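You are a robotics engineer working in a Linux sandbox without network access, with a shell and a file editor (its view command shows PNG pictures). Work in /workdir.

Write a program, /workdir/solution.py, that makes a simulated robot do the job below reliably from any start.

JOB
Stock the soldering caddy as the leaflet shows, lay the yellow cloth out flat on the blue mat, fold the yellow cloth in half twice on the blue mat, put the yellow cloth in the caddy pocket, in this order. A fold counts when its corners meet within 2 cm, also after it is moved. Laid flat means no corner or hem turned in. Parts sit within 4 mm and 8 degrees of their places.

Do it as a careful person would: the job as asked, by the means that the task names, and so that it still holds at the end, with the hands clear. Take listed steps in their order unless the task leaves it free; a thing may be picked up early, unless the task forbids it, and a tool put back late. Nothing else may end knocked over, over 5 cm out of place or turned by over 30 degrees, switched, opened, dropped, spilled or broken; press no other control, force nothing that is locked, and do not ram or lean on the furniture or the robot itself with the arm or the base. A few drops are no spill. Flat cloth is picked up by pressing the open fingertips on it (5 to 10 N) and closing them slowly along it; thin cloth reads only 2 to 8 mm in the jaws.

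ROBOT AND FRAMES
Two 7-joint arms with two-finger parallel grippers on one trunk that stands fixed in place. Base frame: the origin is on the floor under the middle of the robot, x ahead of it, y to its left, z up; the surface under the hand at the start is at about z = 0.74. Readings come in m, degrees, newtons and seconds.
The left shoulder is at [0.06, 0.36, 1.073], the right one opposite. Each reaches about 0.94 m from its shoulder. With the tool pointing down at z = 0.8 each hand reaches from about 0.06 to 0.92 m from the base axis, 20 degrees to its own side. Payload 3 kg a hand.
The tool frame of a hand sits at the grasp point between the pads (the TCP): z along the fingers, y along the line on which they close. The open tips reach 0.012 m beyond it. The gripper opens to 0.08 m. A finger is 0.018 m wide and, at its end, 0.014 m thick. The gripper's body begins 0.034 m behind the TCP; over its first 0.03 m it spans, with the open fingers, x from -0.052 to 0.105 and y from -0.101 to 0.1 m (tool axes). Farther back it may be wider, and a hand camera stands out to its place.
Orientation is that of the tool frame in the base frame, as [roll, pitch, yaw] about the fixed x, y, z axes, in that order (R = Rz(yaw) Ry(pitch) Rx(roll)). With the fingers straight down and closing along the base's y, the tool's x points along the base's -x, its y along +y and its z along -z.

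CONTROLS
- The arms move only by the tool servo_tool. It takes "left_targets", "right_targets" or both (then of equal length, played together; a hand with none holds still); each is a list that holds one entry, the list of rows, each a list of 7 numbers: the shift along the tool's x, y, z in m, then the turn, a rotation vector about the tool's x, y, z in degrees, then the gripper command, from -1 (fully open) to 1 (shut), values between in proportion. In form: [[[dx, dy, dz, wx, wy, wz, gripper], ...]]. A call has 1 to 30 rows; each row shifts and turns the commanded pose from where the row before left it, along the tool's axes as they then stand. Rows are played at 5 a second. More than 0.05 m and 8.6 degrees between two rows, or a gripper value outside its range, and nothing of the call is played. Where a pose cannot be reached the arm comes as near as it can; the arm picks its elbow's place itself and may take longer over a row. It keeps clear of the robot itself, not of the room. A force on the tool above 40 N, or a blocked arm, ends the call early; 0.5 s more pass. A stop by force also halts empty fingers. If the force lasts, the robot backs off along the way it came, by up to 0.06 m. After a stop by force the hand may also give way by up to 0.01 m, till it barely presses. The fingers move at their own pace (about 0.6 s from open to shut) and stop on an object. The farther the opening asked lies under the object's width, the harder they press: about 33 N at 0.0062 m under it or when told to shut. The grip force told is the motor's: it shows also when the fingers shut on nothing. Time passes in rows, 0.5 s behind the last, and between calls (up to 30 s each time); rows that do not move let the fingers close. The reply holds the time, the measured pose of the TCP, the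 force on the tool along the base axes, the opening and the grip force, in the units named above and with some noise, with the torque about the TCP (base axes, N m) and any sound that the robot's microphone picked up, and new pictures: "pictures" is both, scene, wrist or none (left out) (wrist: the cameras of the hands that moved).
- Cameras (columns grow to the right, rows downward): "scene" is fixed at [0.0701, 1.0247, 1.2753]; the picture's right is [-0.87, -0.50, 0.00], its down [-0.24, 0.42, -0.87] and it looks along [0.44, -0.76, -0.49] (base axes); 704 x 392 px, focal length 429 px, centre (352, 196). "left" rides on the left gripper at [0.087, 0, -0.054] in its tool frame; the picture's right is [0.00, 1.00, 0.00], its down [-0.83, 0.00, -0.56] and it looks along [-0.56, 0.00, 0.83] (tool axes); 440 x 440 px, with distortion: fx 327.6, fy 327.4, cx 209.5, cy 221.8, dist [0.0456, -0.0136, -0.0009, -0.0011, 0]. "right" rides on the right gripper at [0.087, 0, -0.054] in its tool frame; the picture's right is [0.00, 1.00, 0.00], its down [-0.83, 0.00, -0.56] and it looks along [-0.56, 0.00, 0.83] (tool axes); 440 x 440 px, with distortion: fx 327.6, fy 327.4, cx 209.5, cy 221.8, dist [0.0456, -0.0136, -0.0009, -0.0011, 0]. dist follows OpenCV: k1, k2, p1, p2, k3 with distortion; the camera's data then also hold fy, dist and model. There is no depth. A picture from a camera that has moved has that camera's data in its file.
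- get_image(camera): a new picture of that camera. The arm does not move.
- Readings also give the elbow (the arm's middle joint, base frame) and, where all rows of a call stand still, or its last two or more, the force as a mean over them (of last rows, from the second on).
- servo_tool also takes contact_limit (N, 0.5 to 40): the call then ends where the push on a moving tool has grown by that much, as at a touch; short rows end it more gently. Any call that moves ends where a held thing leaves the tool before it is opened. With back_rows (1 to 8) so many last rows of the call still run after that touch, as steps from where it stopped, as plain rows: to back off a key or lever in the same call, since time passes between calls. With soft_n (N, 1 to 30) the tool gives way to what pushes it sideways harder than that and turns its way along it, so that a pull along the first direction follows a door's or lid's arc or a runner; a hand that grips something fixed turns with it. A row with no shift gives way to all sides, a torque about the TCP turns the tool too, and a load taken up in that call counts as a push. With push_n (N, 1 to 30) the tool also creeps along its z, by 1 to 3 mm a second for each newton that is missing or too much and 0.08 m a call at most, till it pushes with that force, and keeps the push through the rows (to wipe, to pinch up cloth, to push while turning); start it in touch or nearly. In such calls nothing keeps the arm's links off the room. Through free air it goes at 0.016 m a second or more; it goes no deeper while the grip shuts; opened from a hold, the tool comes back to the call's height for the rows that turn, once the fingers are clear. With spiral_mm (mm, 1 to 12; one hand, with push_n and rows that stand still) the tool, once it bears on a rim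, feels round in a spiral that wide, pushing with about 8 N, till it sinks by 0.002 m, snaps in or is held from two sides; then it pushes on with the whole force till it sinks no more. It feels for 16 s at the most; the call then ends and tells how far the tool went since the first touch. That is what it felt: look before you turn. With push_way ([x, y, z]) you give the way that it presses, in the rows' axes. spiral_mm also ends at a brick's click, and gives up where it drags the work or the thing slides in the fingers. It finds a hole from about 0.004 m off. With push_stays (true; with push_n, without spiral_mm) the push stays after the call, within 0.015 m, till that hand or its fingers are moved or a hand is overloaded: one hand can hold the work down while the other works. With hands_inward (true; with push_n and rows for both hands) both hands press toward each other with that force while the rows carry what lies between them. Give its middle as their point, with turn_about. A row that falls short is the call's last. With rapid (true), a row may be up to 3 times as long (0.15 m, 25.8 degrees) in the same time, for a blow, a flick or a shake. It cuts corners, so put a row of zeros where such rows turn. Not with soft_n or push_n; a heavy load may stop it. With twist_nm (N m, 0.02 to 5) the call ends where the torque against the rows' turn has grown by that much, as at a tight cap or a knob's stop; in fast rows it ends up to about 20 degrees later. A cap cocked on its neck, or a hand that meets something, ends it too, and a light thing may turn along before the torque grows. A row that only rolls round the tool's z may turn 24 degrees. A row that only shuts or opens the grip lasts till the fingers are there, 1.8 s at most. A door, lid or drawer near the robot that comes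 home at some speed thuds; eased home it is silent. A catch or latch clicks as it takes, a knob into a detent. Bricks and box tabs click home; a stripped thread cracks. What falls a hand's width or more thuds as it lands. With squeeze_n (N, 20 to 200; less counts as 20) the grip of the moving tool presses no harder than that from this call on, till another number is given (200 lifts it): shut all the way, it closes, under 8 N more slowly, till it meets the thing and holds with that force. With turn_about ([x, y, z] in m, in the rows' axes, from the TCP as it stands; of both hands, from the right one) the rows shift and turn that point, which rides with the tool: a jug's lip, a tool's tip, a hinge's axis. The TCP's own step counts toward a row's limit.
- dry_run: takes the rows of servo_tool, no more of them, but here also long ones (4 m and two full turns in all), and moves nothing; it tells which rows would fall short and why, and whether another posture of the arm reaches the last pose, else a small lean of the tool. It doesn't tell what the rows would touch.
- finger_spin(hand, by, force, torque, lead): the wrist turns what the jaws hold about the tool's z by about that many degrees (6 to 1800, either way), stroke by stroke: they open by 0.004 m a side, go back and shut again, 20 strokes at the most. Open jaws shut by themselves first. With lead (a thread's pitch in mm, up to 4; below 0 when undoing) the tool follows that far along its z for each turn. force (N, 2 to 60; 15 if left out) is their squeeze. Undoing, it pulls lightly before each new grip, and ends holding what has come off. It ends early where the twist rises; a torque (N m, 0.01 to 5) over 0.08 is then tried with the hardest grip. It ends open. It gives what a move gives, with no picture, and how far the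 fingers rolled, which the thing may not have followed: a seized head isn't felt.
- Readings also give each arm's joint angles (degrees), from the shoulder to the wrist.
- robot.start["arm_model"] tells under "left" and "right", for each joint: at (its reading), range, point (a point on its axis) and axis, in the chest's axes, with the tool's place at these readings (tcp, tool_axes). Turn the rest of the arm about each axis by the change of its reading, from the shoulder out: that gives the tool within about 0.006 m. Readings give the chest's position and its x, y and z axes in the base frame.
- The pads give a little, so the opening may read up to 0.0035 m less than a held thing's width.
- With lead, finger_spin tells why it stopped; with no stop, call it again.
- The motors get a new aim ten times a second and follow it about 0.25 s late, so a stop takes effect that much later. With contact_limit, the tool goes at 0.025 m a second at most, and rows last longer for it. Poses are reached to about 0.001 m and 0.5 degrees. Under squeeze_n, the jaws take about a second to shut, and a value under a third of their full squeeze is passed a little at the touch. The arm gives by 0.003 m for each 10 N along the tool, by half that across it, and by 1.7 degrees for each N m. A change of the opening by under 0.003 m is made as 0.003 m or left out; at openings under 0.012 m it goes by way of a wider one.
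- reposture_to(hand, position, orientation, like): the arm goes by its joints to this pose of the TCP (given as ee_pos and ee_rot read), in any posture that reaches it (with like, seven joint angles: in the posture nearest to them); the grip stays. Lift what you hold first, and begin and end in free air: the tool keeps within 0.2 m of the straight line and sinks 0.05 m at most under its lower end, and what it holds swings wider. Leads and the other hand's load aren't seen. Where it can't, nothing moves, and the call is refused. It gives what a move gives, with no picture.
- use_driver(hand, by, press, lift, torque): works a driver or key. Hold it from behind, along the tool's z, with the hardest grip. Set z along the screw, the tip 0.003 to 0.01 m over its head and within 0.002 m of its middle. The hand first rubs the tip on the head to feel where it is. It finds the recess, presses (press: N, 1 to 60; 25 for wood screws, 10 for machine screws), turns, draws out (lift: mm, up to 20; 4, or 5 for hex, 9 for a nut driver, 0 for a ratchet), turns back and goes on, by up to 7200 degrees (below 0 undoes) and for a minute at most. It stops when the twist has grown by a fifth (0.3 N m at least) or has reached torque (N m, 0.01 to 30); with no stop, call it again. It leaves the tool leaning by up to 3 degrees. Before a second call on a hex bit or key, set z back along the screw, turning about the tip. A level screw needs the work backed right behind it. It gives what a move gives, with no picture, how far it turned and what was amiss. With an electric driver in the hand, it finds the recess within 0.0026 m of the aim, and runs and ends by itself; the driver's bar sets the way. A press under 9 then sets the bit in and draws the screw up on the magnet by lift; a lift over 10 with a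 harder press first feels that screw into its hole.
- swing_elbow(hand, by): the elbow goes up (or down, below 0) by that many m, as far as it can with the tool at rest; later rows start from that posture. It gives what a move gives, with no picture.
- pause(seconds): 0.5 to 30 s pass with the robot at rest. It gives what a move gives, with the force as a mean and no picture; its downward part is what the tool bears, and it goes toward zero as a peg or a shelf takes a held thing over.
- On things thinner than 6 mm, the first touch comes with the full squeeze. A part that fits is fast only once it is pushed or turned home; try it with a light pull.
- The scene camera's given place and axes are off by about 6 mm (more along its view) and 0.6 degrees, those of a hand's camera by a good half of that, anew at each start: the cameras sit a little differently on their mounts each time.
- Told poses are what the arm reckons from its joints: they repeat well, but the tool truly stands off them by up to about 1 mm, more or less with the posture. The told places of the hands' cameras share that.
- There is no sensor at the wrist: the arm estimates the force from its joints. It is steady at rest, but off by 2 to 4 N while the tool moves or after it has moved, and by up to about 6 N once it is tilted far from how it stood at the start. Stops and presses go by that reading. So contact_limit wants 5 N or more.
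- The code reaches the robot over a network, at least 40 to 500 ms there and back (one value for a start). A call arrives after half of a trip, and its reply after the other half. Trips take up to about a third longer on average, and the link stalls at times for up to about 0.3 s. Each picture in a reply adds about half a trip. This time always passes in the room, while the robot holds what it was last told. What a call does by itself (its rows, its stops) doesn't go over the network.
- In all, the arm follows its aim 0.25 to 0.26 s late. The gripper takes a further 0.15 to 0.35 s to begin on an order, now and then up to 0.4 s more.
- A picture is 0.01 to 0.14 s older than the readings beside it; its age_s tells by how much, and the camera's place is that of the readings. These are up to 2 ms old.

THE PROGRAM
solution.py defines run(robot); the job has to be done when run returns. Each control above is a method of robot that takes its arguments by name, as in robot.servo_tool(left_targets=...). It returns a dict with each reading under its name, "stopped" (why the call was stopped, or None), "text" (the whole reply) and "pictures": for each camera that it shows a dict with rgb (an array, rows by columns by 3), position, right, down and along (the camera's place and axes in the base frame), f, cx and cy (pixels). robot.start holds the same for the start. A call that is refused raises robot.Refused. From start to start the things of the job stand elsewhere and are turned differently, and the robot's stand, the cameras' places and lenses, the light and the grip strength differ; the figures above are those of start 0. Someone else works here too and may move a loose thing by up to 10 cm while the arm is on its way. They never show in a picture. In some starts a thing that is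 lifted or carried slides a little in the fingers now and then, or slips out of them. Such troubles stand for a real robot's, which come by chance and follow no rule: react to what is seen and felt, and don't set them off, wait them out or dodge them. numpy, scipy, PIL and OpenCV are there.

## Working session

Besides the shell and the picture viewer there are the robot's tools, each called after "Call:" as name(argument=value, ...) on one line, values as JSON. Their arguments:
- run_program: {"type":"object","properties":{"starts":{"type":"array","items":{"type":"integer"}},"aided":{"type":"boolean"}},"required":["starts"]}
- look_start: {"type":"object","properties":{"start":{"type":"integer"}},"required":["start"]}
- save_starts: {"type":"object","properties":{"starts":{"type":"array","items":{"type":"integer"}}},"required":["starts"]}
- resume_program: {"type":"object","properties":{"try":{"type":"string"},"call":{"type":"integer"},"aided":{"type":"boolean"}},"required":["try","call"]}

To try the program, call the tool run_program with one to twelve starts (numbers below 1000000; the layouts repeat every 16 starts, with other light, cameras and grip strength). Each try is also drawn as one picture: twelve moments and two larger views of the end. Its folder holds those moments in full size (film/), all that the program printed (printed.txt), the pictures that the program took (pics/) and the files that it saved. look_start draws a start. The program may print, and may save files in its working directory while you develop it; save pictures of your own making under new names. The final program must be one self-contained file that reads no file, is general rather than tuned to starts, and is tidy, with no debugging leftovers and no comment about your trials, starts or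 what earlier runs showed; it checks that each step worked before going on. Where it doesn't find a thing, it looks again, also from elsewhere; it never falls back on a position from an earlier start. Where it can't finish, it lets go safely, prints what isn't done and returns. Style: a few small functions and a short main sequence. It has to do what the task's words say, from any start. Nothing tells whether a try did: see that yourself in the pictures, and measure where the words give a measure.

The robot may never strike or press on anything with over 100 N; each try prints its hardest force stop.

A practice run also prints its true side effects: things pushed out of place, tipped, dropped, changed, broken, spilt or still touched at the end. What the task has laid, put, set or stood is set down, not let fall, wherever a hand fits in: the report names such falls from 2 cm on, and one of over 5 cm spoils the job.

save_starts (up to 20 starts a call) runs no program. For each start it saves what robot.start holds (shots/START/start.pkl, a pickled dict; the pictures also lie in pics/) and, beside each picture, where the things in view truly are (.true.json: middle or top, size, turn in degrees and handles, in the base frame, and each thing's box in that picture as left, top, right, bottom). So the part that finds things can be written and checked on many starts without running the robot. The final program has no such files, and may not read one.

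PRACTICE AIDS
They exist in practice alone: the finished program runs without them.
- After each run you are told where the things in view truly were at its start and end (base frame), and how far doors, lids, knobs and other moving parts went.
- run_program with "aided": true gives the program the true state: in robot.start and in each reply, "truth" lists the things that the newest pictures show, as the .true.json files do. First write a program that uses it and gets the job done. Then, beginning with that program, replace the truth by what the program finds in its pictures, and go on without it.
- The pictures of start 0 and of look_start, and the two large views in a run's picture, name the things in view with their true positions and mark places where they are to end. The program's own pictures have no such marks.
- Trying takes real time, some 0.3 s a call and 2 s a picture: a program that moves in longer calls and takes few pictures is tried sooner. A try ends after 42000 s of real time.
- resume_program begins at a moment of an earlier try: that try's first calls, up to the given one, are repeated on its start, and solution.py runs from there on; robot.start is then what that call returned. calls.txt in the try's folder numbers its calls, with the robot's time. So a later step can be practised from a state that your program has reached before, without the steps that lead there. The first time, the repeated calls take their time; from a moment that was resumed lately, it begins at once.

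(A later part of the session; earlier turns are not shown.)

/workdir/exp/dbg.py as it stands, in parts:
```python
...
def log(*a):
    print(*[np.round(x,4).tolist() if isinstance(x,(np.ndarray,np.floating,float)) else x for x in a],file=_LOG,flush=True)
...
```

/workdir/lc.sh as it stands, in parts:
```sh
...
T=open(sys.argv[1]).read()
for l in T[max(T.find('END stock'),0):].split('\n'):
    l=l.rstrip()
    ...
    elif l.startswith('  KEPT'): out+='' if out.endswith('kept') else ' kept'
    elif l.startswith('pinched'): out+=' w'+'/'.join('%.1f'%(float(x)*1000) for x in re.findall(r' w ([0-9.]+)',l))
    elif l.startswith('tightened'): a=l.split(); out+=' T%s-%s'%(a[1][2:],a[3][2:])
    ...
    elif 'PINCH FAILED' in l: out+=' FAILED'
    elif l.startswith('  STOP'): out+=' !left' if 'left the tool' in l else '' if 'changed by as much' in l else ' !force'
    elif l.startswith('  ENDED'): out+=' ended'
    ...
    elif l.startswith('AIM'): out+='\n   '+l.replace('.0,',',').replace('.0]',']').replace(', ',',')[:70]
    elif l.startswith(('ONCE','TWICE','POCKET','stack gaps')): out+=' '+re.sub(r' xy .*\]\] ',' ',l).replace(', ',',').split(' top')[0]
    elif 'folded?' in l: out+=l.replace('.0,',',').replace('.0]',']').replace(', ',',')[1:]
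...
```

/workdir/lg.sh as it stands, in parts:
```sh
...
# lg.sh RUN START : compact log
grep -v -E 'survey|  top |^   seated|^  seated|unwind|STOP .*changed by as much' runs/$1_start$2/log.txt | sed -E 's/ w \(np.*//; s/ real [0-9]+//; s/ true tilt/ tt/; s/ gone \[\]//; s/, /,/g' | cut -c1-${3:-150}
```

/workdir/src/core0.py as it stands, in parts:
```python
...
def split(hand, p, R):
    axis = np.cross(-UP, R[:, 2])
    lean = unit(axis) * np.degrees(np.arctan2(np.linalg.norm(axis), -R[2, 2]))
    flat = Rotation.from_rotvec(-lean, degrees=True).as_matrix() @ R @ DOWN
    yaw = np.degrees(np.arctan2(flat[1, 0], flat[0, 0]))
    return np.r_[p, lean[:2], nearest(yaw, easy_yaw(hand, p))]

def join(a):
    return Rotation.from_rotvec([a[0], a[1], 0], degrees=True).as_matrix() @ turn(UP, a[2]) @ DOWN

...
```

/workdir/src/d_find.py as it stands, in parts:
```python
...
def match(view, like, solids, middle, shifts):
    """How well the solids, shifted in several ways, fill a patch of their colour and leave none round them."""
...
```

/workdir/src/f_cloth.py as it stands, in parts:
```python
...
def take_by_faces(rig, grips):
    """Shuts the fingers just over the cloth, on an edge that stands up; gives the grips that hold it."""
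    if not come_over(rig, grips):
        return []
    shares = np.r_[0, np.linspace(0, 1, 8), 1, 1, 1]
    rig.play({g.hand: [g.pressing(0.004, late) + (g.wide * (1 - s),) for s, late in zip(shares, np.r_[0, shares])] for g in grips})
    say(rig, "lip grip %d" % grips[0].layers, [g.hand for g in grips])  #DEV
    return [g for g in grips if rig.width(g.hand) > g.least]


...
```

```bash
cd /workdir && cat > ld.py <<'E'
# ld.py RUN starts.. : per-attempt summary of the folding part
import sys,re,numpy as np
R=sys.argv[1]
for s in sys.argv[2:]:
    T=open(f'runs/{R}_start{s}/log.txt').read(); print('==',s); out=''; n=0; t=0
    for l in T[max(T.find('END stock'),0):].split('\n'):
        if l.startswith('  plan'): out+='P'
        elif l.startswith('  sweep'): out+='S'
        elif l.startswith('  fetch'): out+='F'
        elif l.startswith('  wipe'): out+='~'
        elif l.startswith('lip grip'): out+=' L'+l.split()[2]+':'+'/'.join('%.1f'%(float(x)*1000) for x in re.findall(r' w ([0-9.]+)',l))+' '
        elif l.startswith('HEIGHTS'): out+=' H'+l[l.index('['):].replace(', ',',').replace(' true ','').replace(' t ','@').split('.')[0]+' '
        elif l.startswith('  gate'): out+=' G'+','.join('%.0f'%(1000*float(x)) for x in l.split()[1:])+'\n  '
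        elif l.startswith('pinched') and re.match(r'pinched (Ridge [12]|Pinch 4)',l) and len(re.findall(r' w ([0-9.]+)',l))==2: out+=' w'+'/'.join('%.1f'%(float(x)*1000) for x in re.findall(r' w ([0-9.]+)',l))
        elif l.startswith('  STOP') and 'changed by as much' not in l: out+=' !left' if 'left the tool' in l else ' !force'
        elif l.startswith(('ONCE','TWICE','POCKET')): out+=' '+re.sub(r' xy .*\]\] ',' ',l).replace(', ',',').split(' top')[0].replace(' gaps','')
        elif 'folded?' in l: out+=l.replace('.0,',',').replace('.0]',']').replace(', ',',').replace('folded? ','').replace(' missing ','m')[1:]+'\n  '
    print('  '+out)
E
python3 ld.py 048 739 741 743 744 746 747 750 751 | cut -c1-420
```

```text
== 739
  S !leftPP~~ H[8,4,3,0][10,1,2,1]@647  L1:1.9  H[2,2,2,0][2,1,1,1]@701  G15,41,2,10
  P~~P !left H[6,5,0,10][6,2,1,12]@843  L1:1.9  H[7,6,0,8][6,1,1,8]@884  G6,5,8,12
   w2.7/2.7 ONCE [6,7,292,294,296,297] z [3,10,14,11] [1.5,3.6,-1.1,2.9]m[5,3,1,2] 1.004
   TWICE [8,11,15,15,15,19] z [2,1,10,8] [6.2,3.7,3.6,-0.9]m[8,7,6,7] 1.017
   L4:1.9/1.5  TWICE [9,13,14,15,17,22] z [1,1,11,8] [6,3.6,2.5,-0.4]m[9,5,8,9] 1.008
   w6.1/3.8 POCKET [14,19,20,25,35,37] z [15,15,27,28] [11.2,1.5,6.8,1.1]m[6,4,6,9] 1.051
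  
== 741
  SPPP H[8,2,0,9][15,4,1,13]@611  L1:1.8/1.8  H[7,1,0,3][8,4,1,6]@653  G5,3,8,10
   w3.2/2.7 ONCE [5,10,292,295,296,299] z [7,10,1,4] [3.7,2.8,1.6,2.6]m[4,5,1,1] 1.012
   ONCE [14,17,258,271,274,287] z [3,6,1,3] [-4.4,-1.5,-11.8,-3.9]m[5,4,4,11] 0.876
  PSSPPP H[9,0,0,9][15,1,1,22]@1044  L1:1.8/2.0  H[7,0,0,10][7,1,1,13]@1090  L1:1.8  H[6,0,0,2][7,1,1,4]@1130  G6,13,7,10
  P H[10,0,0,14][11,1,1,17]@1187  L1:2.0/1.8  H[0,0,0,8][2,1,1,11]@1233  L1:1.8  H[0,0,0,6][1,1,1,8]@1270  G5,3,8,12
   w3.0/2.7 ONCE [5,8,295,296,297,299] z [2,5,8,10] [3,3.4,-0.8,2.2]m[3,3,3,1] 1.002
   TWICE [9,19,28,31,32,39] z [1,2,2,1] [-1.1,16.6,13.8,8.9]m[2,4,15,11] 1.08
  SP~~ H[7,10,6,0][7,10,8,1]@1479  L1:1.8  H[5,0,7,0][7,1,8,1]@1523  G8,14,8,10
  P~ H[3,4,5,8][3,3,6,13]@1602  L1:1.8  H[3,4,4,8][4,3,6,11]@1641  L1:1.8  H[4,4,4,8][4,3,6,11]@1681  G6,10,11,12
   !force w3.0/2.7 ONCE [8,12,287,290,294,297] z [10,8,1,13] [3.5,2.8,0.3,1.7]m[5,3,2,1] 1.011
   TWICE [11,17,17,20,25,28] z [26,18,8,10] [2.8,6.2,2.7,1]m[15,5,1,7] 1.016
   L4:1.0/2.0  TWICE [8,17,17,21,23,27] z [23,17,6,10] [8.6,3.9,2.6,-0.3]m[16,5,3,9] 1.021
   w4.3/5.0 POCKET [4,20,21,27,34,35] z [27,24,18,15] [5.3,11.9,3.2,6.8]m[13,6,3,9] 1.07
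  
== 743
  SSP !leftPPPSPP !leftP~~~ H[15,16,7,11][16,12,9,13]@868  L1:7.2  !left L1:2.3/1.7  H[11,24,6,6][13,9,8,8]@939  L1:1.7  H[3,24,7,6][4,11,8,8]@989  G16,27,11,10
  P~~ H[18,0,0,0][20,1,1,1]@1099  L1:1.7  H[7,0,0,0][9,1,1,1]@1151  G18,23,9,12
  PSPP !left~~~~P~~~ H[10,0,13,9][10,1,15,12]@1496  L1:1.7  L1:0.0/1.7  H[14,0,12,7][17,1,14,7]@1568  L1:1.7  L1:1.7  H[8,0,8,6][10,1,10,7]@1635  G8,9,10,12
   w2.9/2.9 ONCE [7,14,290,292,295,297] z [15,1,9,12] [3.5,2.2,-2.3,2.4]m[4,4,1,5] 0.991
   TWICE [9,9,11,12,17,19] z [1,9,16,16] [4.1,2.7,4.5,-1.1]m[5,2,4,4] 1.019
   L4:2.3/0.0  TWICE [8,9,10,12,18,19] z [1,9,16,16] [1,2.7,3.7,-0.2]m[3,3,4,3] 1.012
   w4.6/6.1 POCKET [13,14,15,17,20,20] z [15,22,32,30] [9,6.5,4.2,1.9]m[4,3,6,6] 1.053
  
== 744
  SPP H[12,1,0,5][14,2,1,3]@621  L1:1.8  H[0,0,1,5][1,2,1,4]@674  G6,10,4,10
   !left w2.9/2.5 ONCE [4,4,294,294,295,296] z [3,7,7,1] [0.5,2.5,-0.2,-1.8]m[5,3,1,0] 0.997
   TWICE [4,5,7,10,12,13] z [6,1,1,2] [5.5,0.8,5.4,-1.3]m[7,4,4,5] 1.021
   L4:1.8/2.5  TWICE [4,5,6,15,17,18] z [5,1,1,2] [3.8,0.9,3.1,-0.3]m[7,4,4,7] 1.008
   w1.8/8.6 TWICE [2,5,5,17,20,22] z [4,1,1,2] [1.2,0.9,-1,2]m[8,4,4,6] 0.995
   w5.8/9.4 POCKET [8,9,14,17,18,23] z [21,15,15,17] [16.4,10,7.6,4.9]m[8,7,5,4] 1.115
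  
== 746
  SP !forceP !leftP H[10,0,0,12][12,1,1,15]@657  !left L1:5.2/5.0  H[4,0,0,9][4,1,1,12]@701  L1:2.3  H[4,1,0,6][4,1,1,9]@745  G14,14,9,10
  P~ H[12,0,6,0][13,1,1,1]@824  L1:1.8  H[5,0,6,0][5,1,1,1]@870  G15,16,5,12
  P~~ H[10,0,2,7][11,1,4,2]@953  L1:1.8  H[0,0,3,7][1,1,4,3]@1000  G18,17,4,12
  P~~ H[12,0,8,8][14,1,1,12]@1084  L1:1.8/1.8  H[10,0,7,2][11,1,1,6]@1131  L1:1.8  H[7,0,7,2][8,1,1,5]@1179  G9,10,8,14
   w2.9/2.9 ONCE [9,11,289,290,297,298] z [16,10,2,11] [4,2,-1.2,-1.4]m[3,2,1,0] 0.998
   !left TWICE [4,9,18,18,20,21] z [1,1,14,17] [4.3,5.5,3.2,0.1]m[6,2,5,5] 1.028
   L4:2.5/3.1  TWICE [3,10,18,19,20,21] z [1,1,14,16] [2.5,5.2,3.6,0.7]m[8,2,5,7] 1.016
   w6.7/7.4 POCKET [4,7,14,15,16,18] z [15,19,27,31] [11.1,12.1,8.1,7.8]m[8,9,9,9] 1.112
  
== 747
  SPP !leftP !left~ H[7,0,12,10][8,1,1,15]@687  L1:1.9  H[3,0,12,7][4,1,1,8]@725  G12,18,8,10
  P H[14,1,2,1][17,1,2,16]@786  L1:1.9/3.0  H[9,0,2,5][9,1,2,5]@832  G9,10,9,12
   !left w3.0/2.2 ONCE [4,10,292,295,297,301] z [8,9,1,7] [5,1.5,3.6,1.9]m[4,3,1,0] 1.016
   ONCE [2,9,268,268,269,269] z [7,10,2,6] [-22.7,-2.1,-25.5,-1.3]m[3,4,3,5] 0.889
  SP !leftP !leftP !leftP !leftP !left !left~P H[4,1,0,1][4,1,1,1]@1257  G13,13,4,10
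  P !left H[10,9,7,12][13,13,9,14]@1316  L1:1.9  L1:1.9/1.9  H[2,7,6,3][4,8,7,3]@1384  G3,5,8,12
   !left !force !force !left !force w2.6/4.1 ONCE [6,10,298,298,298,299] z [11,7,1,1] [5.4,2.8,1.6,1.6]m[3,2,2,1] 1.011
   TWICE [5,13,14,14,16,19] z [12,1,3,4] [6,1.1,5.8,-2]m[5,3,3,10] 1.02
   L4:0.0/3.0  TWICE [6,14,17,18,21,23] z [10,1,3,4] [6,0.6,1.3,0.6]m[6,5,0,10] 1.007
   w7.0/3.3 POCKET [7,10,12,13,14,14] z [27,15,17,18] [7.7,5.2,2.4,2]m[7,5,2,17] 1.034
  
== 750
  S !leftP H[0,0,13,2][1,1,10,1]@357  L1:2.0  H[0,0,22,2][1,1,6,1]@399  G14,24,6,10
  P !force !force !left H[0,0,4,16][1,1,1,1]@473  G12,32,1,12
  P H[11,3,4,11][14,6,2,11]@536  L1:1.7/2.0  H[6,5,2,8][7,6,2,12]@581  L1:2.0  H[6,3,3,5][7,6,2,1]@620  G8,22,7,12
  P H[4,1,4,10][4,1,5,14]@680  L1:1.7  H[2,0,4,8][4,1,5,9]@718  G4,4,9,14
   w2.7/2.4 ONCE [2,5,293,295,297,299] z [8,10,6,7] [5.7,2.2,2.9,0.2]m[3,4,2,2] 1.01
   TWICE [13,13,16,16,17,23] z [10,1,1,17] [4.9,0.9,7.6,0.5]m[4,3,3,6] 1.035
   L4:2.0/2.4  TWICE [12,14,15,16,16,22] z [10,1,1,17] [3.2,1,5.6,1.8]m[6,3,3,4] 1.022
   w3.1/4.1 POCKET [9,17,18,20,22,22] z [24,15,15,30] [13.8,4.6,7.4,3.7]m[11,4,6,7] 1.08
  
== 751
  SP !leftP H[12,4,8,16][14,1,1,18]@608  L1:1.7/1.7  H[9,2,8,8][10,1,1,9]@658  G7,10,10,10
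   w3.1/2.7 ONCE [3,6,292,293,293,293] z [7,13,15,12] [2.4,2.1,1.9,1.9]m[4,6,2,1] 1.005
   TWICE [4,5,27,27,31,31] z [2,1,10,12] [-1,15.2,10.8,9.1]m[3,6,16,8] 1.062
  SSP !leftPPP~P~ H[0,10,0,0][1,12,1,1]@1091  L1:7.8  H[1,8,0,0][1,9,1,1]@1144  G7,12,9,10
  P H[8,11,13,10][1,12,1,10]@1205  L1:1.4  L1:0.0  H[7,14,14,8][1,16,1,11]@1270  L1:1.7  L1:0.0  H[8,8,10,6][1,10,1,10]@1334  G10,22,10,12
  P !left H[0,12,5,11][1,15,1,12]@1400  L1:1.7  L1:1.7  H[0,5,5,4][1,7,1,3]@1463  G7,9,7,12
   w2.4/2.0 ONCE [5,7,290,294,295,299] z [1,3,13,9] [3.4,0.8,-1.4,2.4]m[2,5,0,1] 1.0
   TWICE [3,5,10,13,13,16] z [8,10,1,1] [3,5.6,-2,5.8]m[7,9,3,8] 1.012
   L4:3.1/3.4  POCKET [5,5,9,12,13,15] z [22,25,15,15] [7.3,14.5,5.8,22.4]m[8,7,4,19] 1.098
  FPP H[12,2,2,1][14,1,1,1]@1764  L1:1.7  H[5,3,0,0][4,1,1,1]@1811  G6,10,4,10
   !left w2.7/2.7 ONCE [2,4,290,291,292,293] z [12,2,1,9] [0.8,3.5,-0.2,2]m[5,4,2,1] 1.007
   ONCE [10,16,258,266,274,282] z [6,2,1,10] [-8.7,-2.6,-14.1,-0.7]m[5,7,7,6] 0.879
   !forcePSPP~~ H[18,0,8,12][20,1,10,13]@2163  L1:2.0  L1:1.7/1.7  H[10,0,1,5][12,1,2,5]@2233  L1:1.4  H[11,0,1,2][13,1,2,2]@2295  G4,5,13,10
  P H[4,0,2,8][1,1,1,10]@2358  L1:1.7  H[2,0,2,4][1,1,1,4]@2404  G6,15,4,12
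  P !left~ H[14,6,5,10][16,8,4,12]@2476  L1:1.7/1.7  H[8,6,5,7][10,7,4,5]@2527  G3,2,10,12
   w3.4/2.7 ONCE [5,14,294,296,297,299] z [1,4,7,15] [3.4,1.6,1.6,3.7]m[4,3,1,2] 1.006
   TWICE [7,9,16,17,18,19] z [2,2,1,18] [4.7,4.9,5,0.7]m[4,5,7,8] 1.027
   L4:3.7/2.0  POCKET [5,5,10,19,20,23] z [19,17,15,34] [5.7,4.6,5.1,4.5]m[5,5,3,4] 1.059
  
```

```bash
cd /workdir && python3 ld.py 048 736 737 742 749 | cut -c1-420
```

```text
== 736
  PPSSPPPP~ H[4,16,13,16][1,14,17,20]@745  L1:0.0/1.7  L1:1.7  H[3,14,5,14][1,12,10,18]@806  L1:0.0/1.7  L1:1.0  H[2,14,4,12][1,11,8,15]@878  G6,7,15,10
  P~~ H[8,14,0,4][1,12,1,1]@974  L1:6.0  H[8,4,0,2][1,4,1,1]@1026  G19,15,4,12
  P~~~ H[0,8,6,16][1,1,10,17]@1138  L1:6.0  L1:1.9  H[0,7,2,16][1,1,6,16]@1193  L1:1.7  H[0,7,1,7][1,1,6,9]@1232  G10,10,9,12
   w2.4/2.9 ONCE [12,16,285,288,295,297] z [1,11,9,13] [5.3,2.8,2.6,0.4]m[4,2,2,6] 1.011
   ONCE [16,16,244,252,253,262] z [1,11,9,14] [-25.5,-3,-24.1,-0.5]m[5,2,2,5] 0.885
  SPPPPP~~ H[2,8,0,5][1,1,1,7]@1614  G21,36,7,10
  P~ H[11,7,0,8][4,5,1,11]@1693  L1:1.9  H[10,8,0,0][4,5,1,2]@1729  G10,10,5,12
   w2.4/2.9 ONCE [5,6,285,289,289,293] z [1,5,4,2] [0.3,1.1,2.4,0.6]m[3,10,0,1] 1.007
   !left ONCE [3,7,272,275,278,280] z [1,3,3,2] [-11.7,0.4,-14.4,-3.6]m[2,8,7,6] 0.879
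   !force !force !leftSSPP !leftSPPSPPSPPSPP H[13,4,7,13][11,3,11,15]@2507  L1:1.9  L1:1.9/1.9  H[15,0,7,8][6,1,1,9]@2576  G18,20,9,10
  P~~~ H[7,8,0,14][5,1,6,14]@2681  L1:1.7  H[8,8,0,2][6,6,5,3]@2719  G15,17,6,12
  P~ H[12,36,2,7][11,12,4,6]@2795  L1:1.9  L1:1.7  H[0,32,0,6][-6,13,4,7]@2865  L1:1.9  H[0,33,0,6][-6,14,3,7]@2907  G13,9,14,12
  P !left~ H[6,10,0,8][5,11,6,13]@2990  L1:0.0  L1:1.7  H[6,10,0,2][5,12,6,4]@3049  L1:0.7  H[6,8,1,1][5,12,6,4]@3091  G10,9,12,14
   w2.6/2.9 ONCE [10,13,290,295,296,302] z [13,9,1,1] [4.4,3.1,3,1.3]m[3,2,1,1] 1.013
   !left TWICE [9,12,13,14,16,19] z [14,3,4,2] [3.5,3.7,1.2,0.1]m[5,5,2,9] 1.012
   L4:0.0/2.2  TWICE [9,13,13,14,16,20] z [15,3,5,2] [3.4,3.8,1.3,1.4]m[6,5,2,8] 1.012
   w3.6/3.8 POCKET [4,9,12,23,23,25] z [24,15,18,19] [12.6,18,8.5,4.8]m[10,15,9,5] 1.122
  
== 737
  SPP~ H[0,40,0,8][5,1,1,15]@644  L1:2.0  H[3,0,0,7][5,1,1,9]@687  G7,8,9,10
   w2.9/2.7 ONCE [7,10,289,293,297,301] z [6,1,6,11] [5.1,1.2,3.3,0.8]m[3,3,2,0] 1.006
   ONCE [9,9,256,262,262,269] z [7,1,7,11] [-23.4,-3.9,-24.4,-0.9]m[3,4,1,4] 0.885
  SPPP H[5,0,10,0][6,3,10,8]@961  L1:1.1  H[6,0,11,4][7,2,12,10]@1000  L1:1.8  L1:2.0  H[5,0,3,2][6,2,4,9]@1054  G4,8,9,10
   w2.9/2.9 ONCE [7,12,292,292,297,297] z [8,11,14,2] [1.7,-1.5,1.6,1.1]m[1,1,1,1] 1.003
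   ONCE [18,21,260,276,282,297] z [8,11,9,1] [-1.7,0.7,-14.4,0.4]m[6,3,7,8] 0.937
   !left TWICE [13,18,19,23,28,36] z [9,14,1,4] [13.3,6.4,2.1,2.8]m[13,5,6,12] 1.046
  SP !leftP~~ H[6,7,14,25][9,1,17,25]@1366  L1:5.4  L1:8.6  H[8,11,8,15][10,1,9,18]@1433  L1:1.8/2.0  H[1,16,8,18][3,1,9,22]@1477  G16,21,22,10
  P~ H[17,0,0,0][21,1,1,1]@1557  L1:1.6  H[8,0,0,0][10,1,1,1]@1607  G7,8,10,12
   w2.9/2.7 ONCE [2,11,293,293,295,295] z [7,5,1,12] [4.4,0.7,2.6,0.3]m[4,2,1,1] 1.01
   !force ONCE [4,18,260,263,276,279] z [5,3,4,12] [-15.7,-0.1,-21,-0.6]m[3,4,4,6] 0.916
   !left TWICE [9,21,24,27,41,42] z [1,1,8,16] [22.1,0.9,13.3,-0.2]m[11,5,6,13] 1.078
  SSSSP~~~PPSPP !left~~~P~~~~ H[8,38,5,8][1,9,1,10]@2314  L1:1.8  H[11,39,6,6][1,9,1,8]@2355  G11,15,9,10
  P !force~~~~ H[8,8,5,5][1,9,1,7]@2448  G11,15,9,12
  P !force~~ H[7,30,5,14][2,12,1,13]@2557  L1:1.8  L1:2.7  H[5,40,7,7][1,10,1,11]@2623  L1:0.9  L1:2.9  H[5,6,6,8][1,5,1,14]@2682  G19,39,14,12
  P~~~~ H[2,10,4,10][3,18,1,19]@2806  L1:1.8  L1:1.6  H[2,14,6,5][1,15,1,13]@2875  L1:1.8  H[2,13,7,5][1,14,1,11]@2916  G15,25,14,14
  PP !left~P~~ H[11,2,28,4][12,1,11,1]@3128  L1:2.9  L1:1.4  H[5,12,24,6][7,1,6,1]@3190  G22,58,7,14
  SPP !leftP !leftP~ H[2,40,5,3][1,16,1,10]@3445  L1:6.7  L1:2.2  H[2,38,8,8][1,12,1,4]@3516  L1:1.8  H[2,38,10,7][1,12,1,6]@3568  G15,22,12,16
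  PP !forceP !forceP~~ H[5,4,2,8][1,5,1,7]@3754  G9,13,7,16
   w3.1/2.3 ONCE [4,7,291,292,294,296] z [12,1,1,9] [3.3,-0.3,0.5,-0.9]m[2,4,1,0] 0.995
   TWICE [7,11,11,12,14,15] z [1,11,6,1] [3.3,-1.1,4.3,-0.4]m[3,3,3,7] 1.006
   L4:4.5/2.5  POCKET [6,8,12,12,14,15] z [15,26,22,15] [3.8,4.1,4.7,3.1]m[2,2,3,5] 1.041
  
== 742
  SPPPP !leftP !forceSSSPP !leftSP !leftPPP !forceSPP !force !forcePP~~~P~~ H[15,2,8,15][16,1,1,16]@1605  L1:1.9/1.9  H[9,2,8,9][10,1,1,10]@1663  G19,14,10,10
  P~~~P !left~~ H[15,2,10,14][17,1,1,16]@1856  L1:1.9/1.9  H[10,2,10,9][11,1,1,9]@1907  L1:1.9  H[10,0,14,7][10,1,1,7]@1961  G18,21,10,12
  P~~~~ H[10,12,1,16][12,1,1,19]@2088  L1:2.2/1.9  H[5,10,1,14][6,1,1,16]@2156  L1:2.6  H[4,10,0,7][4,1,1,7]@2207  G19,23,7,12
  P H[16,21,2,12][17,19,1,15]@2283  L1:2.6  L1:0.0/1.6  H[9,11,1,8][19,11,1,8]@2362  L1:1.9  H[12,11,1,8][14,11,1,8]@2429  G10,29,14,14
  SP !force !force !force !force !force !forcePP
== 749
  SPPPPP~~PP~~~~ H[13,8,14,0][13,1,1,1]@1036  L1:1.8  H[9,7,14,0][9,1,1,1]@1085  G21,38,9,10
  P !force !left H[10,12,20,12][10,1,4,1]@1144  L1:2.0  H[2,12,20,12][4,1,6,1]@1191  G16,29,6,12
  P~ H[8,0,8,14][17,1,12,19]@1263  L1:1.8  !left L1:1.8/1.8  H[2,0,2,5][3,1,5,7]@1329  G5,5,7,12
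   !force !force !force !force w2.8/2.2 ONCE [7,12,292,294,296,297] z [9,12,1,3] [3.1,2.8,-2.1,0.7]m[3,3,2,1] 0.993
   ONCE [16,22,262,276,281,295] z [8,10,1,3] [-3.1,0.2,-16.6,-1.6]m[5,7,7,10] 0.923
   TWICE [4,16,19,22,32,32] z [8,1,4,5] [14.7,-12.7,11.7,-8.7]m[4,6,1,12] 0.984
  SP !leftPP~~~ H[5,0,1,1][1,1,4,4]@1723  G13,32,4,10
  P~~ H[13,4,5,6][15,4,5,9]@1812  L1:1.8  H[6,4,5,7][6,4,6,9]@1862  G7,8,9,12
   !left w2.3/2.4 ONCE [5,12,291,293,295,297] z [3,8,11,13] [1.1,2.9,-2.8,-0.3]m[6,2,1,1] 0.997
   ONCE [16,27,248,258,267,277] z [3,9,10,12] [-16.3,1.2,-21.4,-5.2]m[1,17,3,7] 0.884
  SPP !left~~~ H[10,0,3,0][1,1,9,1]@2165  G19,16,9,10
  P~~ H[17,7,6,7][17,1,8,8]@2262  L1:1.9  H[9,6,5,7][11,1,8,7]@2308  L1:1.3  H[4,5,6,7][11,1,8,7]@2360  G14,26,11,12
  P !force~~~ H[10,1,4,11][3,1,9,1]@2467  G19,20,9,12
  P~~ H[6,9,6,9][7,1,8,11]@2559  L1:1.8  H[7,7,8,5][7,1,10,1]@2605  G11,17,10,14
  P~~~ H[8,0,9,10][4,2,12,1]@2710  L1:1.8  H[7,0,4,10][5,1,6,1]@2753  G16,17,6,14
  P~~ H[4,8,8,10][5,1,11,13]@2864  L1:1.8  L1:1.8  H[5,8,3,4][6,1,5,6]@2916  G12,12,6,16
   !left w2.8/2.6 ONCE [11,15,287,288,295,296] z [21,12,1,9] [1.3,1.1,-2.5,1.6]m[4,3,2,2] 0.992
   ONCE [9,15,254,259,259,264] z [23,8,1,9] [-24.7,-4.2,-26.5,-3.2]m[4,3,5,4] 0.872
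  SPP~~~~~ H[2,8,5,8][2,7,5,3]@3212  G18,47,7,10
  PPP~~~~PPSPP~~~~P~~~~~~ H[10,12,10,6][11,1,13,1]@3806  L1:2.4  L1:2.2  H[10,14,15,5][3,1,15,1]@3868  L1:2.2  H[8,10,16,4][8,1,16,1]@3913  G14,31,16,12
  P~~~~ H[7,4,8,4][1,2,12,1]@4023  L1:5.8  H[8,5,10,4][9,1,13,1]@4069  L1:2.3  H[9,6,11,4][10,1,12,1]@4110  G12,30,12,12
  P~~ H[2,7,10,5][7,1,15,7]@4209  L1:6.8  H[2,6,11,6][7,1,15,7]@4255  L1:1.8  H[2,11,4,6][7,1,7,7]@4297  G12,14,7,14
  P~~~~~ H[7,0,6,0][4,1,8,1]@4419  G16,15,8,14
  P !leftSSPP~~ H[13,5,8,6][14,5,12,1]@4652  L1:1.8  L1:1.8  H[5,5,4,6][6,5,6,5]@4722  G15,12,6,16
   !force w2.9/2.6 ONCE [16,18,279,285,292,299] z [5,15,15,1] [1.4,1.2,-0.2,1.3]m[5,3,3,2] 0.993
   TWICE [9,17,21,22,28,38] z [1,2,16,1] [-0.4,11.1,-1.1,1.1]m[2,4,11,6] 1.003
  SP !leftPP~ H[17,5,7,6][16,6,9,9]@5030  L1:1.8  H[8,5,8,6][9,6,9,8]@5075  G6,6,9,10
   w2.6/3.0 ONCE [6,14,292,293,293,294] z [10,16,24,11] [3.1,-1.6,-1,-1.2]m[4,1,2,1] 0.983
   TWICE [7,7,19,22,23,25] z [20,24,1,3] [3.9,0.1,3.5,-1.8]m[7,7,2,6] 1.0
   L4:3.4/2.2  POCKET [5,9,15,16,22,22] z [34,34,15,19] [4.1,3.6,3.2,3.3]m[6,4,1,5] 1.038
  
```

```bash
cd /workdir && cat t_track2.py | head -40; python3 t_track2.py 048 736 737 739 741 743 744 746 747 749 750 751 | cut -c1-200 | head -150
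```

```text
# layers through fold 2 and the pocket, relative to the inner layers. t_track2.py RUN starts
import sys,re,numpy as np
def P(l): return np.c_[np.array(eval(re.search(r' xy (\[\[.*?\]\])',l)[1])),eval(re.search(r' z (\[.*?\])',l)[1])].astype(float)
for s in sys.argv[2:]:
    L=open('runs/%s_start%s/log.txt'%(sys.argv[1],s)).read().split('\n'); flat=None; on=False
    for l in L:
        if l.startswith('close'):
            c=np.array(eval(l[6:l.index(' open')]))
            if float(l.split('open ')[1].split()[0])>.85: flat=(c-[0,0,.74])*1000; on=False
        if l.startswith('ONCE'):
            q=flat-flat.mean(0); o=[int(np.argmax(q[:,:2]@d)) for d in ((-1,.8),(.8,1),(1,-.8),(-.8,-1))]; on=True; print(s,flat[o,2].round().astype(int))
        elif on and l.startswith(('hanging','draped','pull gaps','comb','regrip gaps','TWICE','POCKET','stack gaps','down','carried')):
            c=P(l)[o]; h=0
            if not l.startswith(('POCKET','down','carried','comb')): h=np.radians(float([k for k in L if k.startswith('  place')][-1].split('] ')[1].split()[0]))
            A=np.array([[np.cos(h),-np.sin(h)],[np.sin(h),np.cos(h)]]); q=np.c_[(c[:,:2]-c[1:3,:2].mean(0))@A,c[:,2]-(c[1:3,2].mean() if l.startswith(('hang','carr','pull')) else 0)].round().astype(int)
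            print('   %-8s'%l.split()[0],*[k+str(q[:,i].tolist()).replace(', ',',').ljust(18) for i,k in enumerate('uvz')])
736 [1 1 6 9]
736 [1 1 6 9]
736 [4 5 1 2]
736 [4 5 1 2]
736 [ 5 12  6  4]
   hanging  u[40,4,-4,-7]       v[-11,-5,5,-13]     z[4,3,-3,2]        
   comb     u[4,2,-2,-10]       v[-6,-4,4,-14]      z[14,2,5,3]        
   draped   u[2,1,-1,-12]       v[-6,-4,4,-5]       z[15,2,5,3]        
   TWICE    u[2,1,-1,-13]       v[-4,-4,4,-5]       z[14,2,4,3]        
   TWICE    u[3,1,-1,-13]       v[-3,-4,4,-5]       z[15,2,5,3]        
   stack    u[-8,1,-1,-15]      v[5,-4,4,-4]        z[14,3,6,2]        
   carried  u[16,2,-2,-10]      v[16,-3,3,-8]       z[20,4,-4,-4]      
   down     u[-17,-2,2,-10]     v[16,-1,1,-4]       z[24,19,18,15]     
   POCKET   u[-16,-2,2,-9]      v[16,0,0,-4]        z[24,19,18,15]     
737 [5 1 1 9]
737 [5 1 1 9]
737 [6 2 4 9]
737 [6 2 4 9]
   hanging  u[16,12,-12,-20]    v[-4,-9,9,10]       z[20,2,-2,20]      
   comb     u[-10,6,-6,-38]     v[-10,-4,4,-14]     z[14,9,4,1]        
   draped   u[-15,2,-2,-29]     v[-1,-6,6,12]       z[14,9,4,1]        
   TWICE    u[-15,2,-2,-29]     v[-1,-6,6,12]       z[14,9,4,1]        
737 [10  1  1  1]
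737 [10  1  1  1]
   hanging  u[20,16,-16,-45]    v[1,0,0,5]          z[23,-1,1,31]      
   comb     u[-14,0,0,-36]      v[-9,3,-3,-30]      z[15,4,1,1]        
   draped   u[-18,1,-1,-41]     v[2,3,-3,7]         z[16,7,1,1]        
   TWICE    u[-19,1,-1,-41]     v[2,3,-3,7]         z[16,8,1,1]        
737 [1 5 1 7]
   hanging  u[13,10,-10,-13]    v[-10,3,-3,-5]      z[5,-1,1,8]        
   comb     u[5,0,0,-13]        v[-6,4,-4,-16]      z[12,7,1,8]        
   draped   u[-3,1,-1,-11]      v[-8,3,-3,-4]       z[11,6,1,1]        
   TWICE    u[-3,1,-1,-12]      v[-7,2,-2,-4]       z[11,6,1,1]        
   stack    u[-1,1,-1,-12]      v[-8,2,-2,-4]       z[11,6,1,1]        
   carried  u[12,10,-10,-10]    v[-9,3,-3,-1]       z[5,0,0,5]         
   down     u[-2,2,-2,-8]       v[-9,1,-1,-1]       z[26,22,15,15]     
   POCKET   u[-2,2,-2,-8]       v[-10,2,-2,0]       z[26,22,15,15]     
739 [6 1 1 8]
   hanging  u[23,12,-12,-18]    v[-8,-16,16,0]      z[0,2,-2,4]        
   comb     u[8,4,-4,-8]        v[2,-6,6,-8]        z[9,7,2,1]         
   draped   u[7,0,0,-12]        v[0,-7,7,-2]        z[11,8,2,1]        
   TWICE    u[4,1,-1,-12]       v[1,-7,7,-3]        z[10,8,2,1]        
   TWICE    u[6,2,-2,-13]       v[1,-6,6,-2]        z[11,8,1,1]        
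   stack    u[-1,2,-2,-16]      v[2,-6,6,-3]        z[10,9,1,1]        
   carried  u[30,14,-14,-20]    v[-26,-8,8,6]       z[18,0,0,10]       
   down     u[-6,0,0,-16]       v[-26,-8,8,8]       z[27,28,15,15]     
   POCKET   u[-6,1,-1,-15]      v[-26,-7,7,8]       z[27,28,15,15]     
741 [8 4 1 6]
741 [8 4 1 6]
741 [1 1 1 8]
   hanging  u[19,18,-18,-33]    v[12,7,-7,1]        z[2,-2,2,10]       
   comb     u[-12,-4,4,-18]     v[20,15,-15,-12]    z[3,2,1,1]         
   draped   u[0,3,-3,-18]       v[24,15,-15,-2]     z[2,2,1,1]         
   TWICE    u[1,4,-4,-18]       v[24,15,-15,-2]     z[2,2,1,1]         
741 [ 4  3  6 11]
   hanging  u[17,8,-8,-17]      v[-5,-5,5,-11]      z[4,8,-8,0]        
   comb     u[6,-2,2,-8]        v[-2,-6,6,-20]      z[17,13,2,7]       
   draped   u[0,-5,5,-14]       v[-5,-4,4,-16]      z[27,19,9,11]      
   TWICE    u[2,-6,6,-14]       v[-5,-4,4,-16]      z[26,18,8,10]      
   TWICE    u[-7,-6,6,-13]      v[2,-3,3,-16]       z[23,17,6,10]      
   stack    u[-7,-6,6,-14]      v[2,-4,4,-16]       z[24,18,9,10]      
   carried  u[13,5,-5,-14]      v[0,-2,2,-24]       z[12,13,-13,-17]   
   down     u[-7,-10,10,14]     v[-2,-2,2,-24]      z[27,24,18,15]     
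   POCKET   u[-7,-10,10,16]     v[-2,-2,2,-24]      z[27,24,18,15]     
743 [10  1 10  7]
   hanging  u[9,15,-15,-27]     v[-5,0,0,-5]        z[8,2,-2,3]        
   comb     u[4,0,0,-10]        v[-7,4,-4,-9]       z[14,15,7,1]       
   draped   u[-5,1,-1,-10]      v[-7,3,-3,-3]       z[16,16,8,1]       
   TWICE    u[-4,1,-1,-10]      v[-7,3,-3,-1]       z[16,16,9,1]       
   TWICE    u[-2,1,-1,-10]      v[-7,3,-3,-1]       z[16,16,9,1]       
   stack    u[-8,2,-2,-13]      v[-1,2,-2,2]        z[15,17,9,1]       
   carried  u[8,8,-8,-20]       v[14,4,-4,4]        z[18,0,0,2]        
   down     u[-14,0,0,-12]      v[6,4,-4,4]         z[30,32,22,15]     
   POCKET   u[-14,-1,1,-12]     v[6,4,-4,4]         z[30,32,22,15]     
744 [1 2 1 4]
   hanging  u[13,5,-5,-12]      v[-6,3,-3,-5]       z[6,1,-1,8]        
   comb     u[-2,-2,2,-10]      v[0,4,-4,-12]       z[6,1,1,1]         
   draped   u[-1,1,-1,-14]      v[2,5,-5,-3]        z[5,1,1,1]         
   TWICE    u[-4,0,0,-12]       v[1,2,-2,0]         z[6,2,1,1]         
   TWICE    u[-3,1,-1,-17]      v[2,2,-2,2]         z[5,2,1,1]         
   TWICE    u[1,2,-2,-19]       v[1,1,-1,4]         z[4,2,1,1]         
   stack    u[-3,3,-3,-20]      v[6,1,-1,4]         z[5,2,1,1]         
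   carried  u[12,2,-2,-8]       v[6,-3,3,5]         z[18,0,0,14]       
   down     u[-14,2,-2,-20]     v[6,-4,4,8]         z[21,17,15,15]     
   POCKET   u[-14,2,-2,-18]     v[6,-4,4,8]         z[21,17,15,15]     
746 [8 1 1 5]
   hanging  u[25,11,-11,-11]    v[-5,7,-7,-8]       z[-1,-5,5,1]       
   comb     u[6,1,-1,-2]        v[-2,6,-6,-14]      z[15,12,1,1]       
   draped   u[3,5,-5,-7]        v[-3,5,-5,-7]       z[16,14,1,1]       
   TWICE    u[4,4,-4,-7]        v[-4,5,-5,-7]       z[17,14,1,1]       
   TWICE    u[5,5,-5,-8]        v[-5,5,-5,-5]       z[16,14,1,1]       
   stack    u[4,5,-5,-9]        v[-3,4,-4,-5]       z[17,15,1,1]       
   carried  u[16,6,-6,-10]      v[-2,-3,3,-5]       z[8,-2,2,-6]       
   down     u[-4,3,-3,-3]       v[-4,-5,5,5]        z[31,27,19,15]     
   POCKET   u[-3,3,-3,-3]       v[-4,-5,5,4]        z[31,27,19,15]     
747 [9 1 2 5]
747 [9 1 2 5]
747 [4 8 7 3]
   hanging  u[11,7,-7,-16]      v[-13,-2,2,-10]     z[4,-1,1,6]        
   comb     u[6,2,-2,-6]        v[-9,2,-2,-18]      z[10,3,2,1]        
   draped   u[0,2,-2,-12]       v[-11,1,-1,-12]     z[12,4,3,1]        
   TWICE    u[0,2,-2,-12]       v[-11,1,-1,-12]     z[12,4,3,1]        
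   TWICE    u[3,3,-3,-15]       v[-18,-1,1,-5]      z[10,4,3,1]        
   stack    u[-1,2,-2,-20]      v[-15,-2,2,-1]      z[12,4,2,1]        
   carried  u[11,3,-3,-14]      v[-7,-2,2,-6]       z[10,0,0,4]        
   down     u[-5,2,-2,-11]      v[-6,-3,3,-1]       z[27,18,17,15]     
   POCKET   u[-5,2,-2,-11]      v[-5,-3,3,0]        z[27,18,17,15]     
749 [3 1 5 7]
749 [3 1 5 7]
   hanging  u[13,11,-11,-26]    v[-13,-5,5,2]       z[16,1,-1,27]      
   comb     u[-4,2,-2,-34]      v[-16,-1,1,-27]     z[7,5,3,1]         
   draped   u[-11,1,-1,-31]     v[-13,-2,2,-7]      z[8,5,4,1]         
   TWICE    u[-11,1,-1,-31]     v[-13,-2,2,-7]      z[8,5,4,1]         
749 [6 4 6 9]
749 [6 4 6 9]
749 [6 1 5 6]
749 [6 1 5 6]
749 [6 5 6 5]
   hanging  u[30,1,-1,-8]       v[4,-3,3,-6]        z[0,2,-2,8]        
   comb     u[5,2,-2,-14]       v[11,5,-5,-21]      z[14,1,1,3]        
   draped   u[6,1,-1,-21]       v[9,4,-4,-13]       z[15,1,1,2]        
   TWICE    u[7,1,-1,-21]       v[9,4,-4,-13]       z[16,1,1,2]        
749 [9 6 9 8]
   hanging  u[14,11,-11,-26]    v[-4,0,0,-9]        z[5,1,-1,2]        
   comb     u[6,8,-8,-16]       v[-5,1,-1,-10]      z[25,20,6,7]       
   draped   u[-2,3,-3,-10]      v[-5,-2,2,1]        z[24,20,3,1]       
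   TWICE    u[-2,3,-3,-10]      v[-5,-2,2,1]        z[24,20,3,1]       
   stack    u[-1,3,-3,-10]      v[-6,-2,2,1]        z[24,20,3,1]       
   carried  u[13,8,-8,-19]      v[-5,0,0,-1]        z[3,2,-2,0]        
   down     u[0,2,-2,-8]        v[-4,-1,1,4]        z[34,34,18,15]     
   POCKET   u[-2,2,-2,-8]       v[-4,0,0,4]         z[34,34,19,15]     
750 [4 1 5 9]
   hanging  u[-1,9,-9,-22]      v[-12,-2,2,-17]     z[5,0,0,4]         
   comb     u[5,2,-2,-6]        v[-12,0,0,-18]      z[7,15,1,1]        
   draped   u[-1,1,-1,-10]      v[-12,-1,1,-13]     z[10,18,1,1]       
   TWICE    u[0,1,-1,-10]       v[-12,-1,1,-14]     z[10,17,1,1]       
   TWICE    u[0,1,-1,-11]       v[-11,-1,1,-12]     z[10,17,1,1]       
   stack    u[-7,2,-2,-18]      v[-7,-1,1,-10]      z[10,10,1,1]       
   carried  u[3,8,-8,-23]       v[-8,-3,3,-13]      z[20,0,0,10]       
   down     u[-14,0,0,-14]      v[-12,-4,4,-12]     z[24,30,15,15]     
   POCKET   u[-14,0,0,-14]      v[-12,-4,4,-12]     z[24,30,15,15]     
751 [10  1  1  9]
   hanging  u[20,19,-19,-30]    v[4,6,-6,-5]        z[0,-5,5,2]        
   comb     u[3,3,-3,-10]       v[8,14,-14,-12]     z[9,13,1,1]        
   draped   u[8,10,-10,-13]     v[6,10,-10,-7]      z[10,12,2,1]       
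   TWICE    u[9,10,-10,-13]     v[6,10,-10,-8]      z[10,12,2,1]       
751 [1 7 1 3]
   hanging  u[13,7,-7,-25]      v[-14,-10,10,4]     z[2,0,0,0]         
   comb     u[10,6,-6,-10]      v[-3,-2,2,0]        z[7,6,1,1]         
   draped   u[4,2,-2,-6]        v[-7,-3,3,5]        z[10,8,1,1]        
```

```bash
cd /workdir && cat src/b_view.py && cat off.py | head -40 && cat exp/dbg.py
```

```text
# ---------------------------------------------------------------- seeing

class View:
    """A hand camera's picture; mount corrects the camera's told place (shift and turn, in its own axes)."""

    def __init__(self, shot, mount, fingers=()):
        self.shot, self.fingers = shot, fingers
        self.rgb = cv2.GaussianBlur(shot["rgb"].astype(np.float32), (0, 0), 0.6)
        self.K = np.array([[shot["f"], 0, shot["cx"]], [0, shot.get("fy", shot["f"]), shot["cy"]], [0, 0, 1]])
        self.dist = np.array(shot.get("dist", np.zeros(5)), float)
        self.aim(mount)

    def aim(self, mount):
        told = np.c_[self.shot["right"], self.shot["down"], self.shot["along"]]
        self.R = (Rotation.from_matrix(told) * Rotation.from_rotvec(mount[3:])).as_matrix()
        self.at = self.shot["position"] + told @ mount[:3]

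    def pixels(self, points):
        c = (points - self.at) @ self.R
        x, y = (np.clip(c[..., i] / np.maximum(c[..., 2], 1e-6), -1.5, 1.5) for i in (0, 1))
        k1, k2, p1, p2, _ = self.dist
        r2 = x * x + y * y
        gain = 1 + r2 * (k1 + k2 * r2)
        u = x * gain + 2 * p1 * x * y + p2 * (r2 + 2 * x * x)
        v = y * gain + p1 * (r2 + 2 * y * y) + 2 * p2 * x * y
        return np.stack([u * self.K[0, 0] + self.K[0, 2], v * self.K[1, 1] + self.K[1, 2]], -1)

    def on_level(self, pixels, z):
        flat = cv2.undistortPoints(np.array(pixels, float).reshape(-1, 1, 2), self.K, self.dist)[:, 0]
        rays = np.c_[flat, np.ones(len(flat))] @ self.R.T
        return self.at + rays * ((z - self.at[2]) / rays[:, 2:])

    def scale(self, point):
        """Pixels a metre at a point."""
        return self.K[0, 0] / max((point - self.at) @ self.R[:, 2], 0.05)

    def covered_by(self, solids, wider=0):
        """The pixels behind convex solids, each given by its corners."""
        mask = np.zeros(self.rgb.shape[:2], np.uint8)
        for corners in solids:
            cv2.fillConvexPoly(mask, cv2.convexHull(np.int32(self.pixels(corners) * 16)), 1, shift=4)
        return cv2.dilate(mask, np.ones((2 * wider + 1,) * 2)) > 0


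def camera_at(place, yaw=0.0, pitch=34.0):
    """The tool pose that puts the hand's camera at a place; at the usual pitch it looks straight down."""
    R = tool(yaw, pitch)
    return place - R @ LENS, R


def sample(image, pixels, outside=0.0):
    """An image's values at an array of pixels."""
    image, places = np.float32(image), np.float32(pixels).reshape(-1, pixels.shape[-2], 2)
    values = cv2.remap(image, places, None, cv2.INTER_LINEAR, borderValue=(outside,) * 3)
    return values.reshape(pixels.shape[:-1] + image.shape[2:])


def blurred(mask, sigma):
    return cv2.GaussianBlur(np.float32(mask), (0, 0), sigma)


def yellow(view):
    r, g, b = view.rgb.transpose(2, 0, 1)
    return (np.minimum(r, g) - b > 0.35 * r + 4) & (g > 0.62 * r) & (r > 0.9 * g)


def blue(view):
    r, g, b = view.rgb.transpose(2, 0, 1)
    return (b > 1.15 * r + 3) & (g > r)


def outline(view, solids):
    """Points round the silhouette of convex solids, with their outward normals in the picture."""
    points, normals = [], []
    for corners in solids:
        pixels = view.pixels(corners)
        hull = cv2.convexHull(np.float32(pixels), returnPoints=False)[:, 0]
        hull = np.r_[hull, hull[0]]
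        sides = np.diff(pixels[hull], axis=0)
        along = np.r_[0, np.cumsum(norm(sides))]
        steps = np.linspace(0, along[-1], int(min(along[-1] / 3, 90)) + 3)[1:-1]
        points.append(np.stack([np.interp(steps, along, c) for c in corners[hull].T], 1))
        sides = sides[np.searchsorted(along, steps) - 1]
        normals.append(sides[:, ::-1] * [1, -1] / norm(sides)[:, None])
    points, normals = np.vstack(points), np.vstack(normals)
    outer = sample(view.covered_by(solids), view.pixels(points) + 2 * normals) < 0.5
    return points[outer], normals[outer]


def edges(view, inside, solids, reach):
    """Where the picture has the solids' outline: its points, their true pixels, the normals and weights."""
    points, normals = outline(view, solids)
    if len(points):
        seen = ~np.isnan(sample(inside, view.pixels(points), np.nan))
        points, normals = points[seen], normals[seen]
    if not len(points):
        return points, normals, normals, np.zeros(0)
    steps, start = np.arange(-reach - 2, reach + 2.1, 0.5), view.pixels(points)
    lines = start[:, None] + normals[:, None] * steps[:, None]
    rgb, inside, steps = sample(view.rgb, lines), sample(inside, lines, np.nan), steps[4:-4]
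    gate = np.nan_to_num(np.clip(inside[:, :-8] - inside[:, 8:], 0, 1))
    sharp = norm(rgb[:, 5:-3] - rgb[:, 3:-5]) * gate
    best = steps[np.argmax(sharp * np.exp(-(steps / reach) ** 2 / 2), 1)]
    peak = (sharp * (abs(steps - best[:, None]) < 1.6)) ** 3 + 1e-9
    shifts = peak @ steps / peak.sum(1)
    return points, start + normals * shifts[:, None], normals, np.clip(peak.max(1) ** (1 / 3) / 15 - 0.15, 0, 1)


def misfit(view, points, pixels, normals, weights):
    return ((view.pixels(points) - pixels) * normals).sum(1) * weights


def best_fit(misfits, x, reach):
    """The numbers (in units of how far they may be off) that leave the least misfit, stray edges aside."""
    soft = max(reach / 5, 0.4)
    return least_squares(lambda x: np.r_[np.arcsinh(np.concatenate(misfits(x)) / soft) * soft, x], x, max_nfev=8, diff_step=None).x
# offline helpers: load solution.py as a module, load saved pictures as shots
import json,glob,os,cv2,numpy as np,importlib.util,sys
os.makedirs('/tmp/off',exist_ok=True); _c=os.getcwd(); os.chdir('/tmp/off')
spec=importlib.util.spec_from_file_location('S','/workdir/solution.py'); S=importlib.util.module_from_spec(spec); spec.loader.exec_module(S); os.chdir(_c)
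def shot(f):
    j=json.load(open(f[:-3]+'json')); d={k:(np.array(v) if isinstance(v,list) else v) for k,v in j.items()}
    d['rgb']=np.ascontiguousarray(cv2.imread(f)[:,:,::-1]); return d
def view(f): return S.View(shot(f),np.zeros(6))
def start_truth(s):
    T={}
    for f in glob.glob(f'/workdir/shots/{s%16}/pics/*.true.json'):
        d=json.load(open(f)); d=d if isinstance(d,list) else d.get('things',d)
        for t in d: T[t['name']]=t
    return T
def pics(run,cam='right'): return sorted(glob.glob(run+f'/pics/*{cam}.png'),key=lambda f:int(os.path.basename(f).split('_')[0]))
def grid(ims,cols,out='/workdir/v/m.png'):
    ims=list(ims)
    while len(ims)%cols: ims.append(ims[0]*0)
    cv2.imwrite(out,np.vstack([np.hstack(ims[i:i+cols]) for i in range(0,len(ims),cols)]))
def wview(f,opening=.08,mount=np.zeros(6)):
    s=shot(f); C=np.c_[s['right'],s['down'],s['along']]; T=np.array([[0,1,0],[-.829,0,-.559],[-.559,0,.829]]).T
    R=S.Rotation.from_matrix(C@T.T).as_matrix(); p=s['position']-R@S.LENS
    v=S.View(s,mount,p+S.fingers(opening)@R.T); v.tool=(p,R); return v
def draw(v,solids,im=None,k=2,col=(0,255,255)):
    if im is None: im=cv2.resize(v.shot['rgb'][:,:,::-1],None,fx=k,fy=k,interpolation=cv2.INTER_CUBIC)
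    for c in solids: cv2.polylines(im,[cv2.convexHull(np.int32(((v.pixels(c)+.5)*k-.5)*16))],True,col,1,cv2.LINE_AA,shift=4)
    return im
import time as _time, os as _os
_T0=_time.time()
_LOG=open('log.txt','w')
try: START=int(_os.getcwd().split('start')[-1])
except Exception: START=0
VAR=START//16
TRUTH={}
def log(*a):
    print(*[np.round(x,4).tolist() if isinstance(x,(np.ndarray,np.floating,float)) else x for x in a],file=_LOG,flush=True)
def note_truth(reply):
    for t in reply.get('truth') or []: TRUTH[t['name']]=t
def say(rig, tag, hands=HANDS):
    n=rig.now
    log(tag, 't',n['t'], 'real %.0f'%(_time.time()-_T0), *[f"| {h[0]} {n[h+'_ee_pos']} F {n[h+'_ft_force']} w {n[h+'_grip_width']}" for h in hands])
def cl(tag):
    c=TRUTH.get('yellow cloth')
    if c: log(tag,c['own_corners'],'open',c['lies_open'],'top',c['top_z'],{k:v for k,v in c.items() if k not in ('name','centre','corners','own_corners','lies_open','top_z','box')} or '')
TN={'mask bottle':'solder mask bottle','tinner pot':'tip tinner pot','paste jar':'solder paste jar'}
def tell(part, text):
    t=TRUTH.get(TN.get(part.name,part.name))
    if not part.pose: return log('  ',part.name,text,'NOT FOUND',t and t['centre'])
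    log('  ',part.name,text,'at',part.pose[0].round(3),'tilt %.0f'%part.tilt(),*(['err',((part.pose[0]-t['centre'])*1000).round(1),'true tilt',t['tilt']] if t else []))
def true(): return np.array(TRUTH['yellow cloth']['own_corners'])
def gaps(tag):
    if 'yellow cloth' not in TRUTH: return
    c=true(); t=TRUTH['yellow cloth']; log(tag,'gaps',(np.sort([norm(c[i]-c[j]) for i in range(4) for j in range(i)])*1000).round().astype(int),'xy',(c[:,:2]*1000).round().astype(int),'z',((c[:,2]-MAT)*1000).round().astype(int),'top',round((t['top_z']-MAT)*1000),'open',t['lies_open'])
def aimed(grips):
    if 'yellow cloth' not in TRUTH: return
    c=true()[:,:2]; v=unit(grips[0].point-grips[1].point); u=-across(v); q=(c-grips[0].point)@np.c_[u,v]; o=np.argsort(-q[:,1])
    log('AIM off',np.round([-1000*q[o[:2],0].mean(),-1000*q[o[2:],0].mean()],1),'len',np.round(1000*abs(q[o[::2],0]-q[o[1::2],0])),'z',((true()[o,2]-MAT)*1000).round(),'w',grips[0].wide,'open',TRUTH['yellow cloth']['lies_open'])
```

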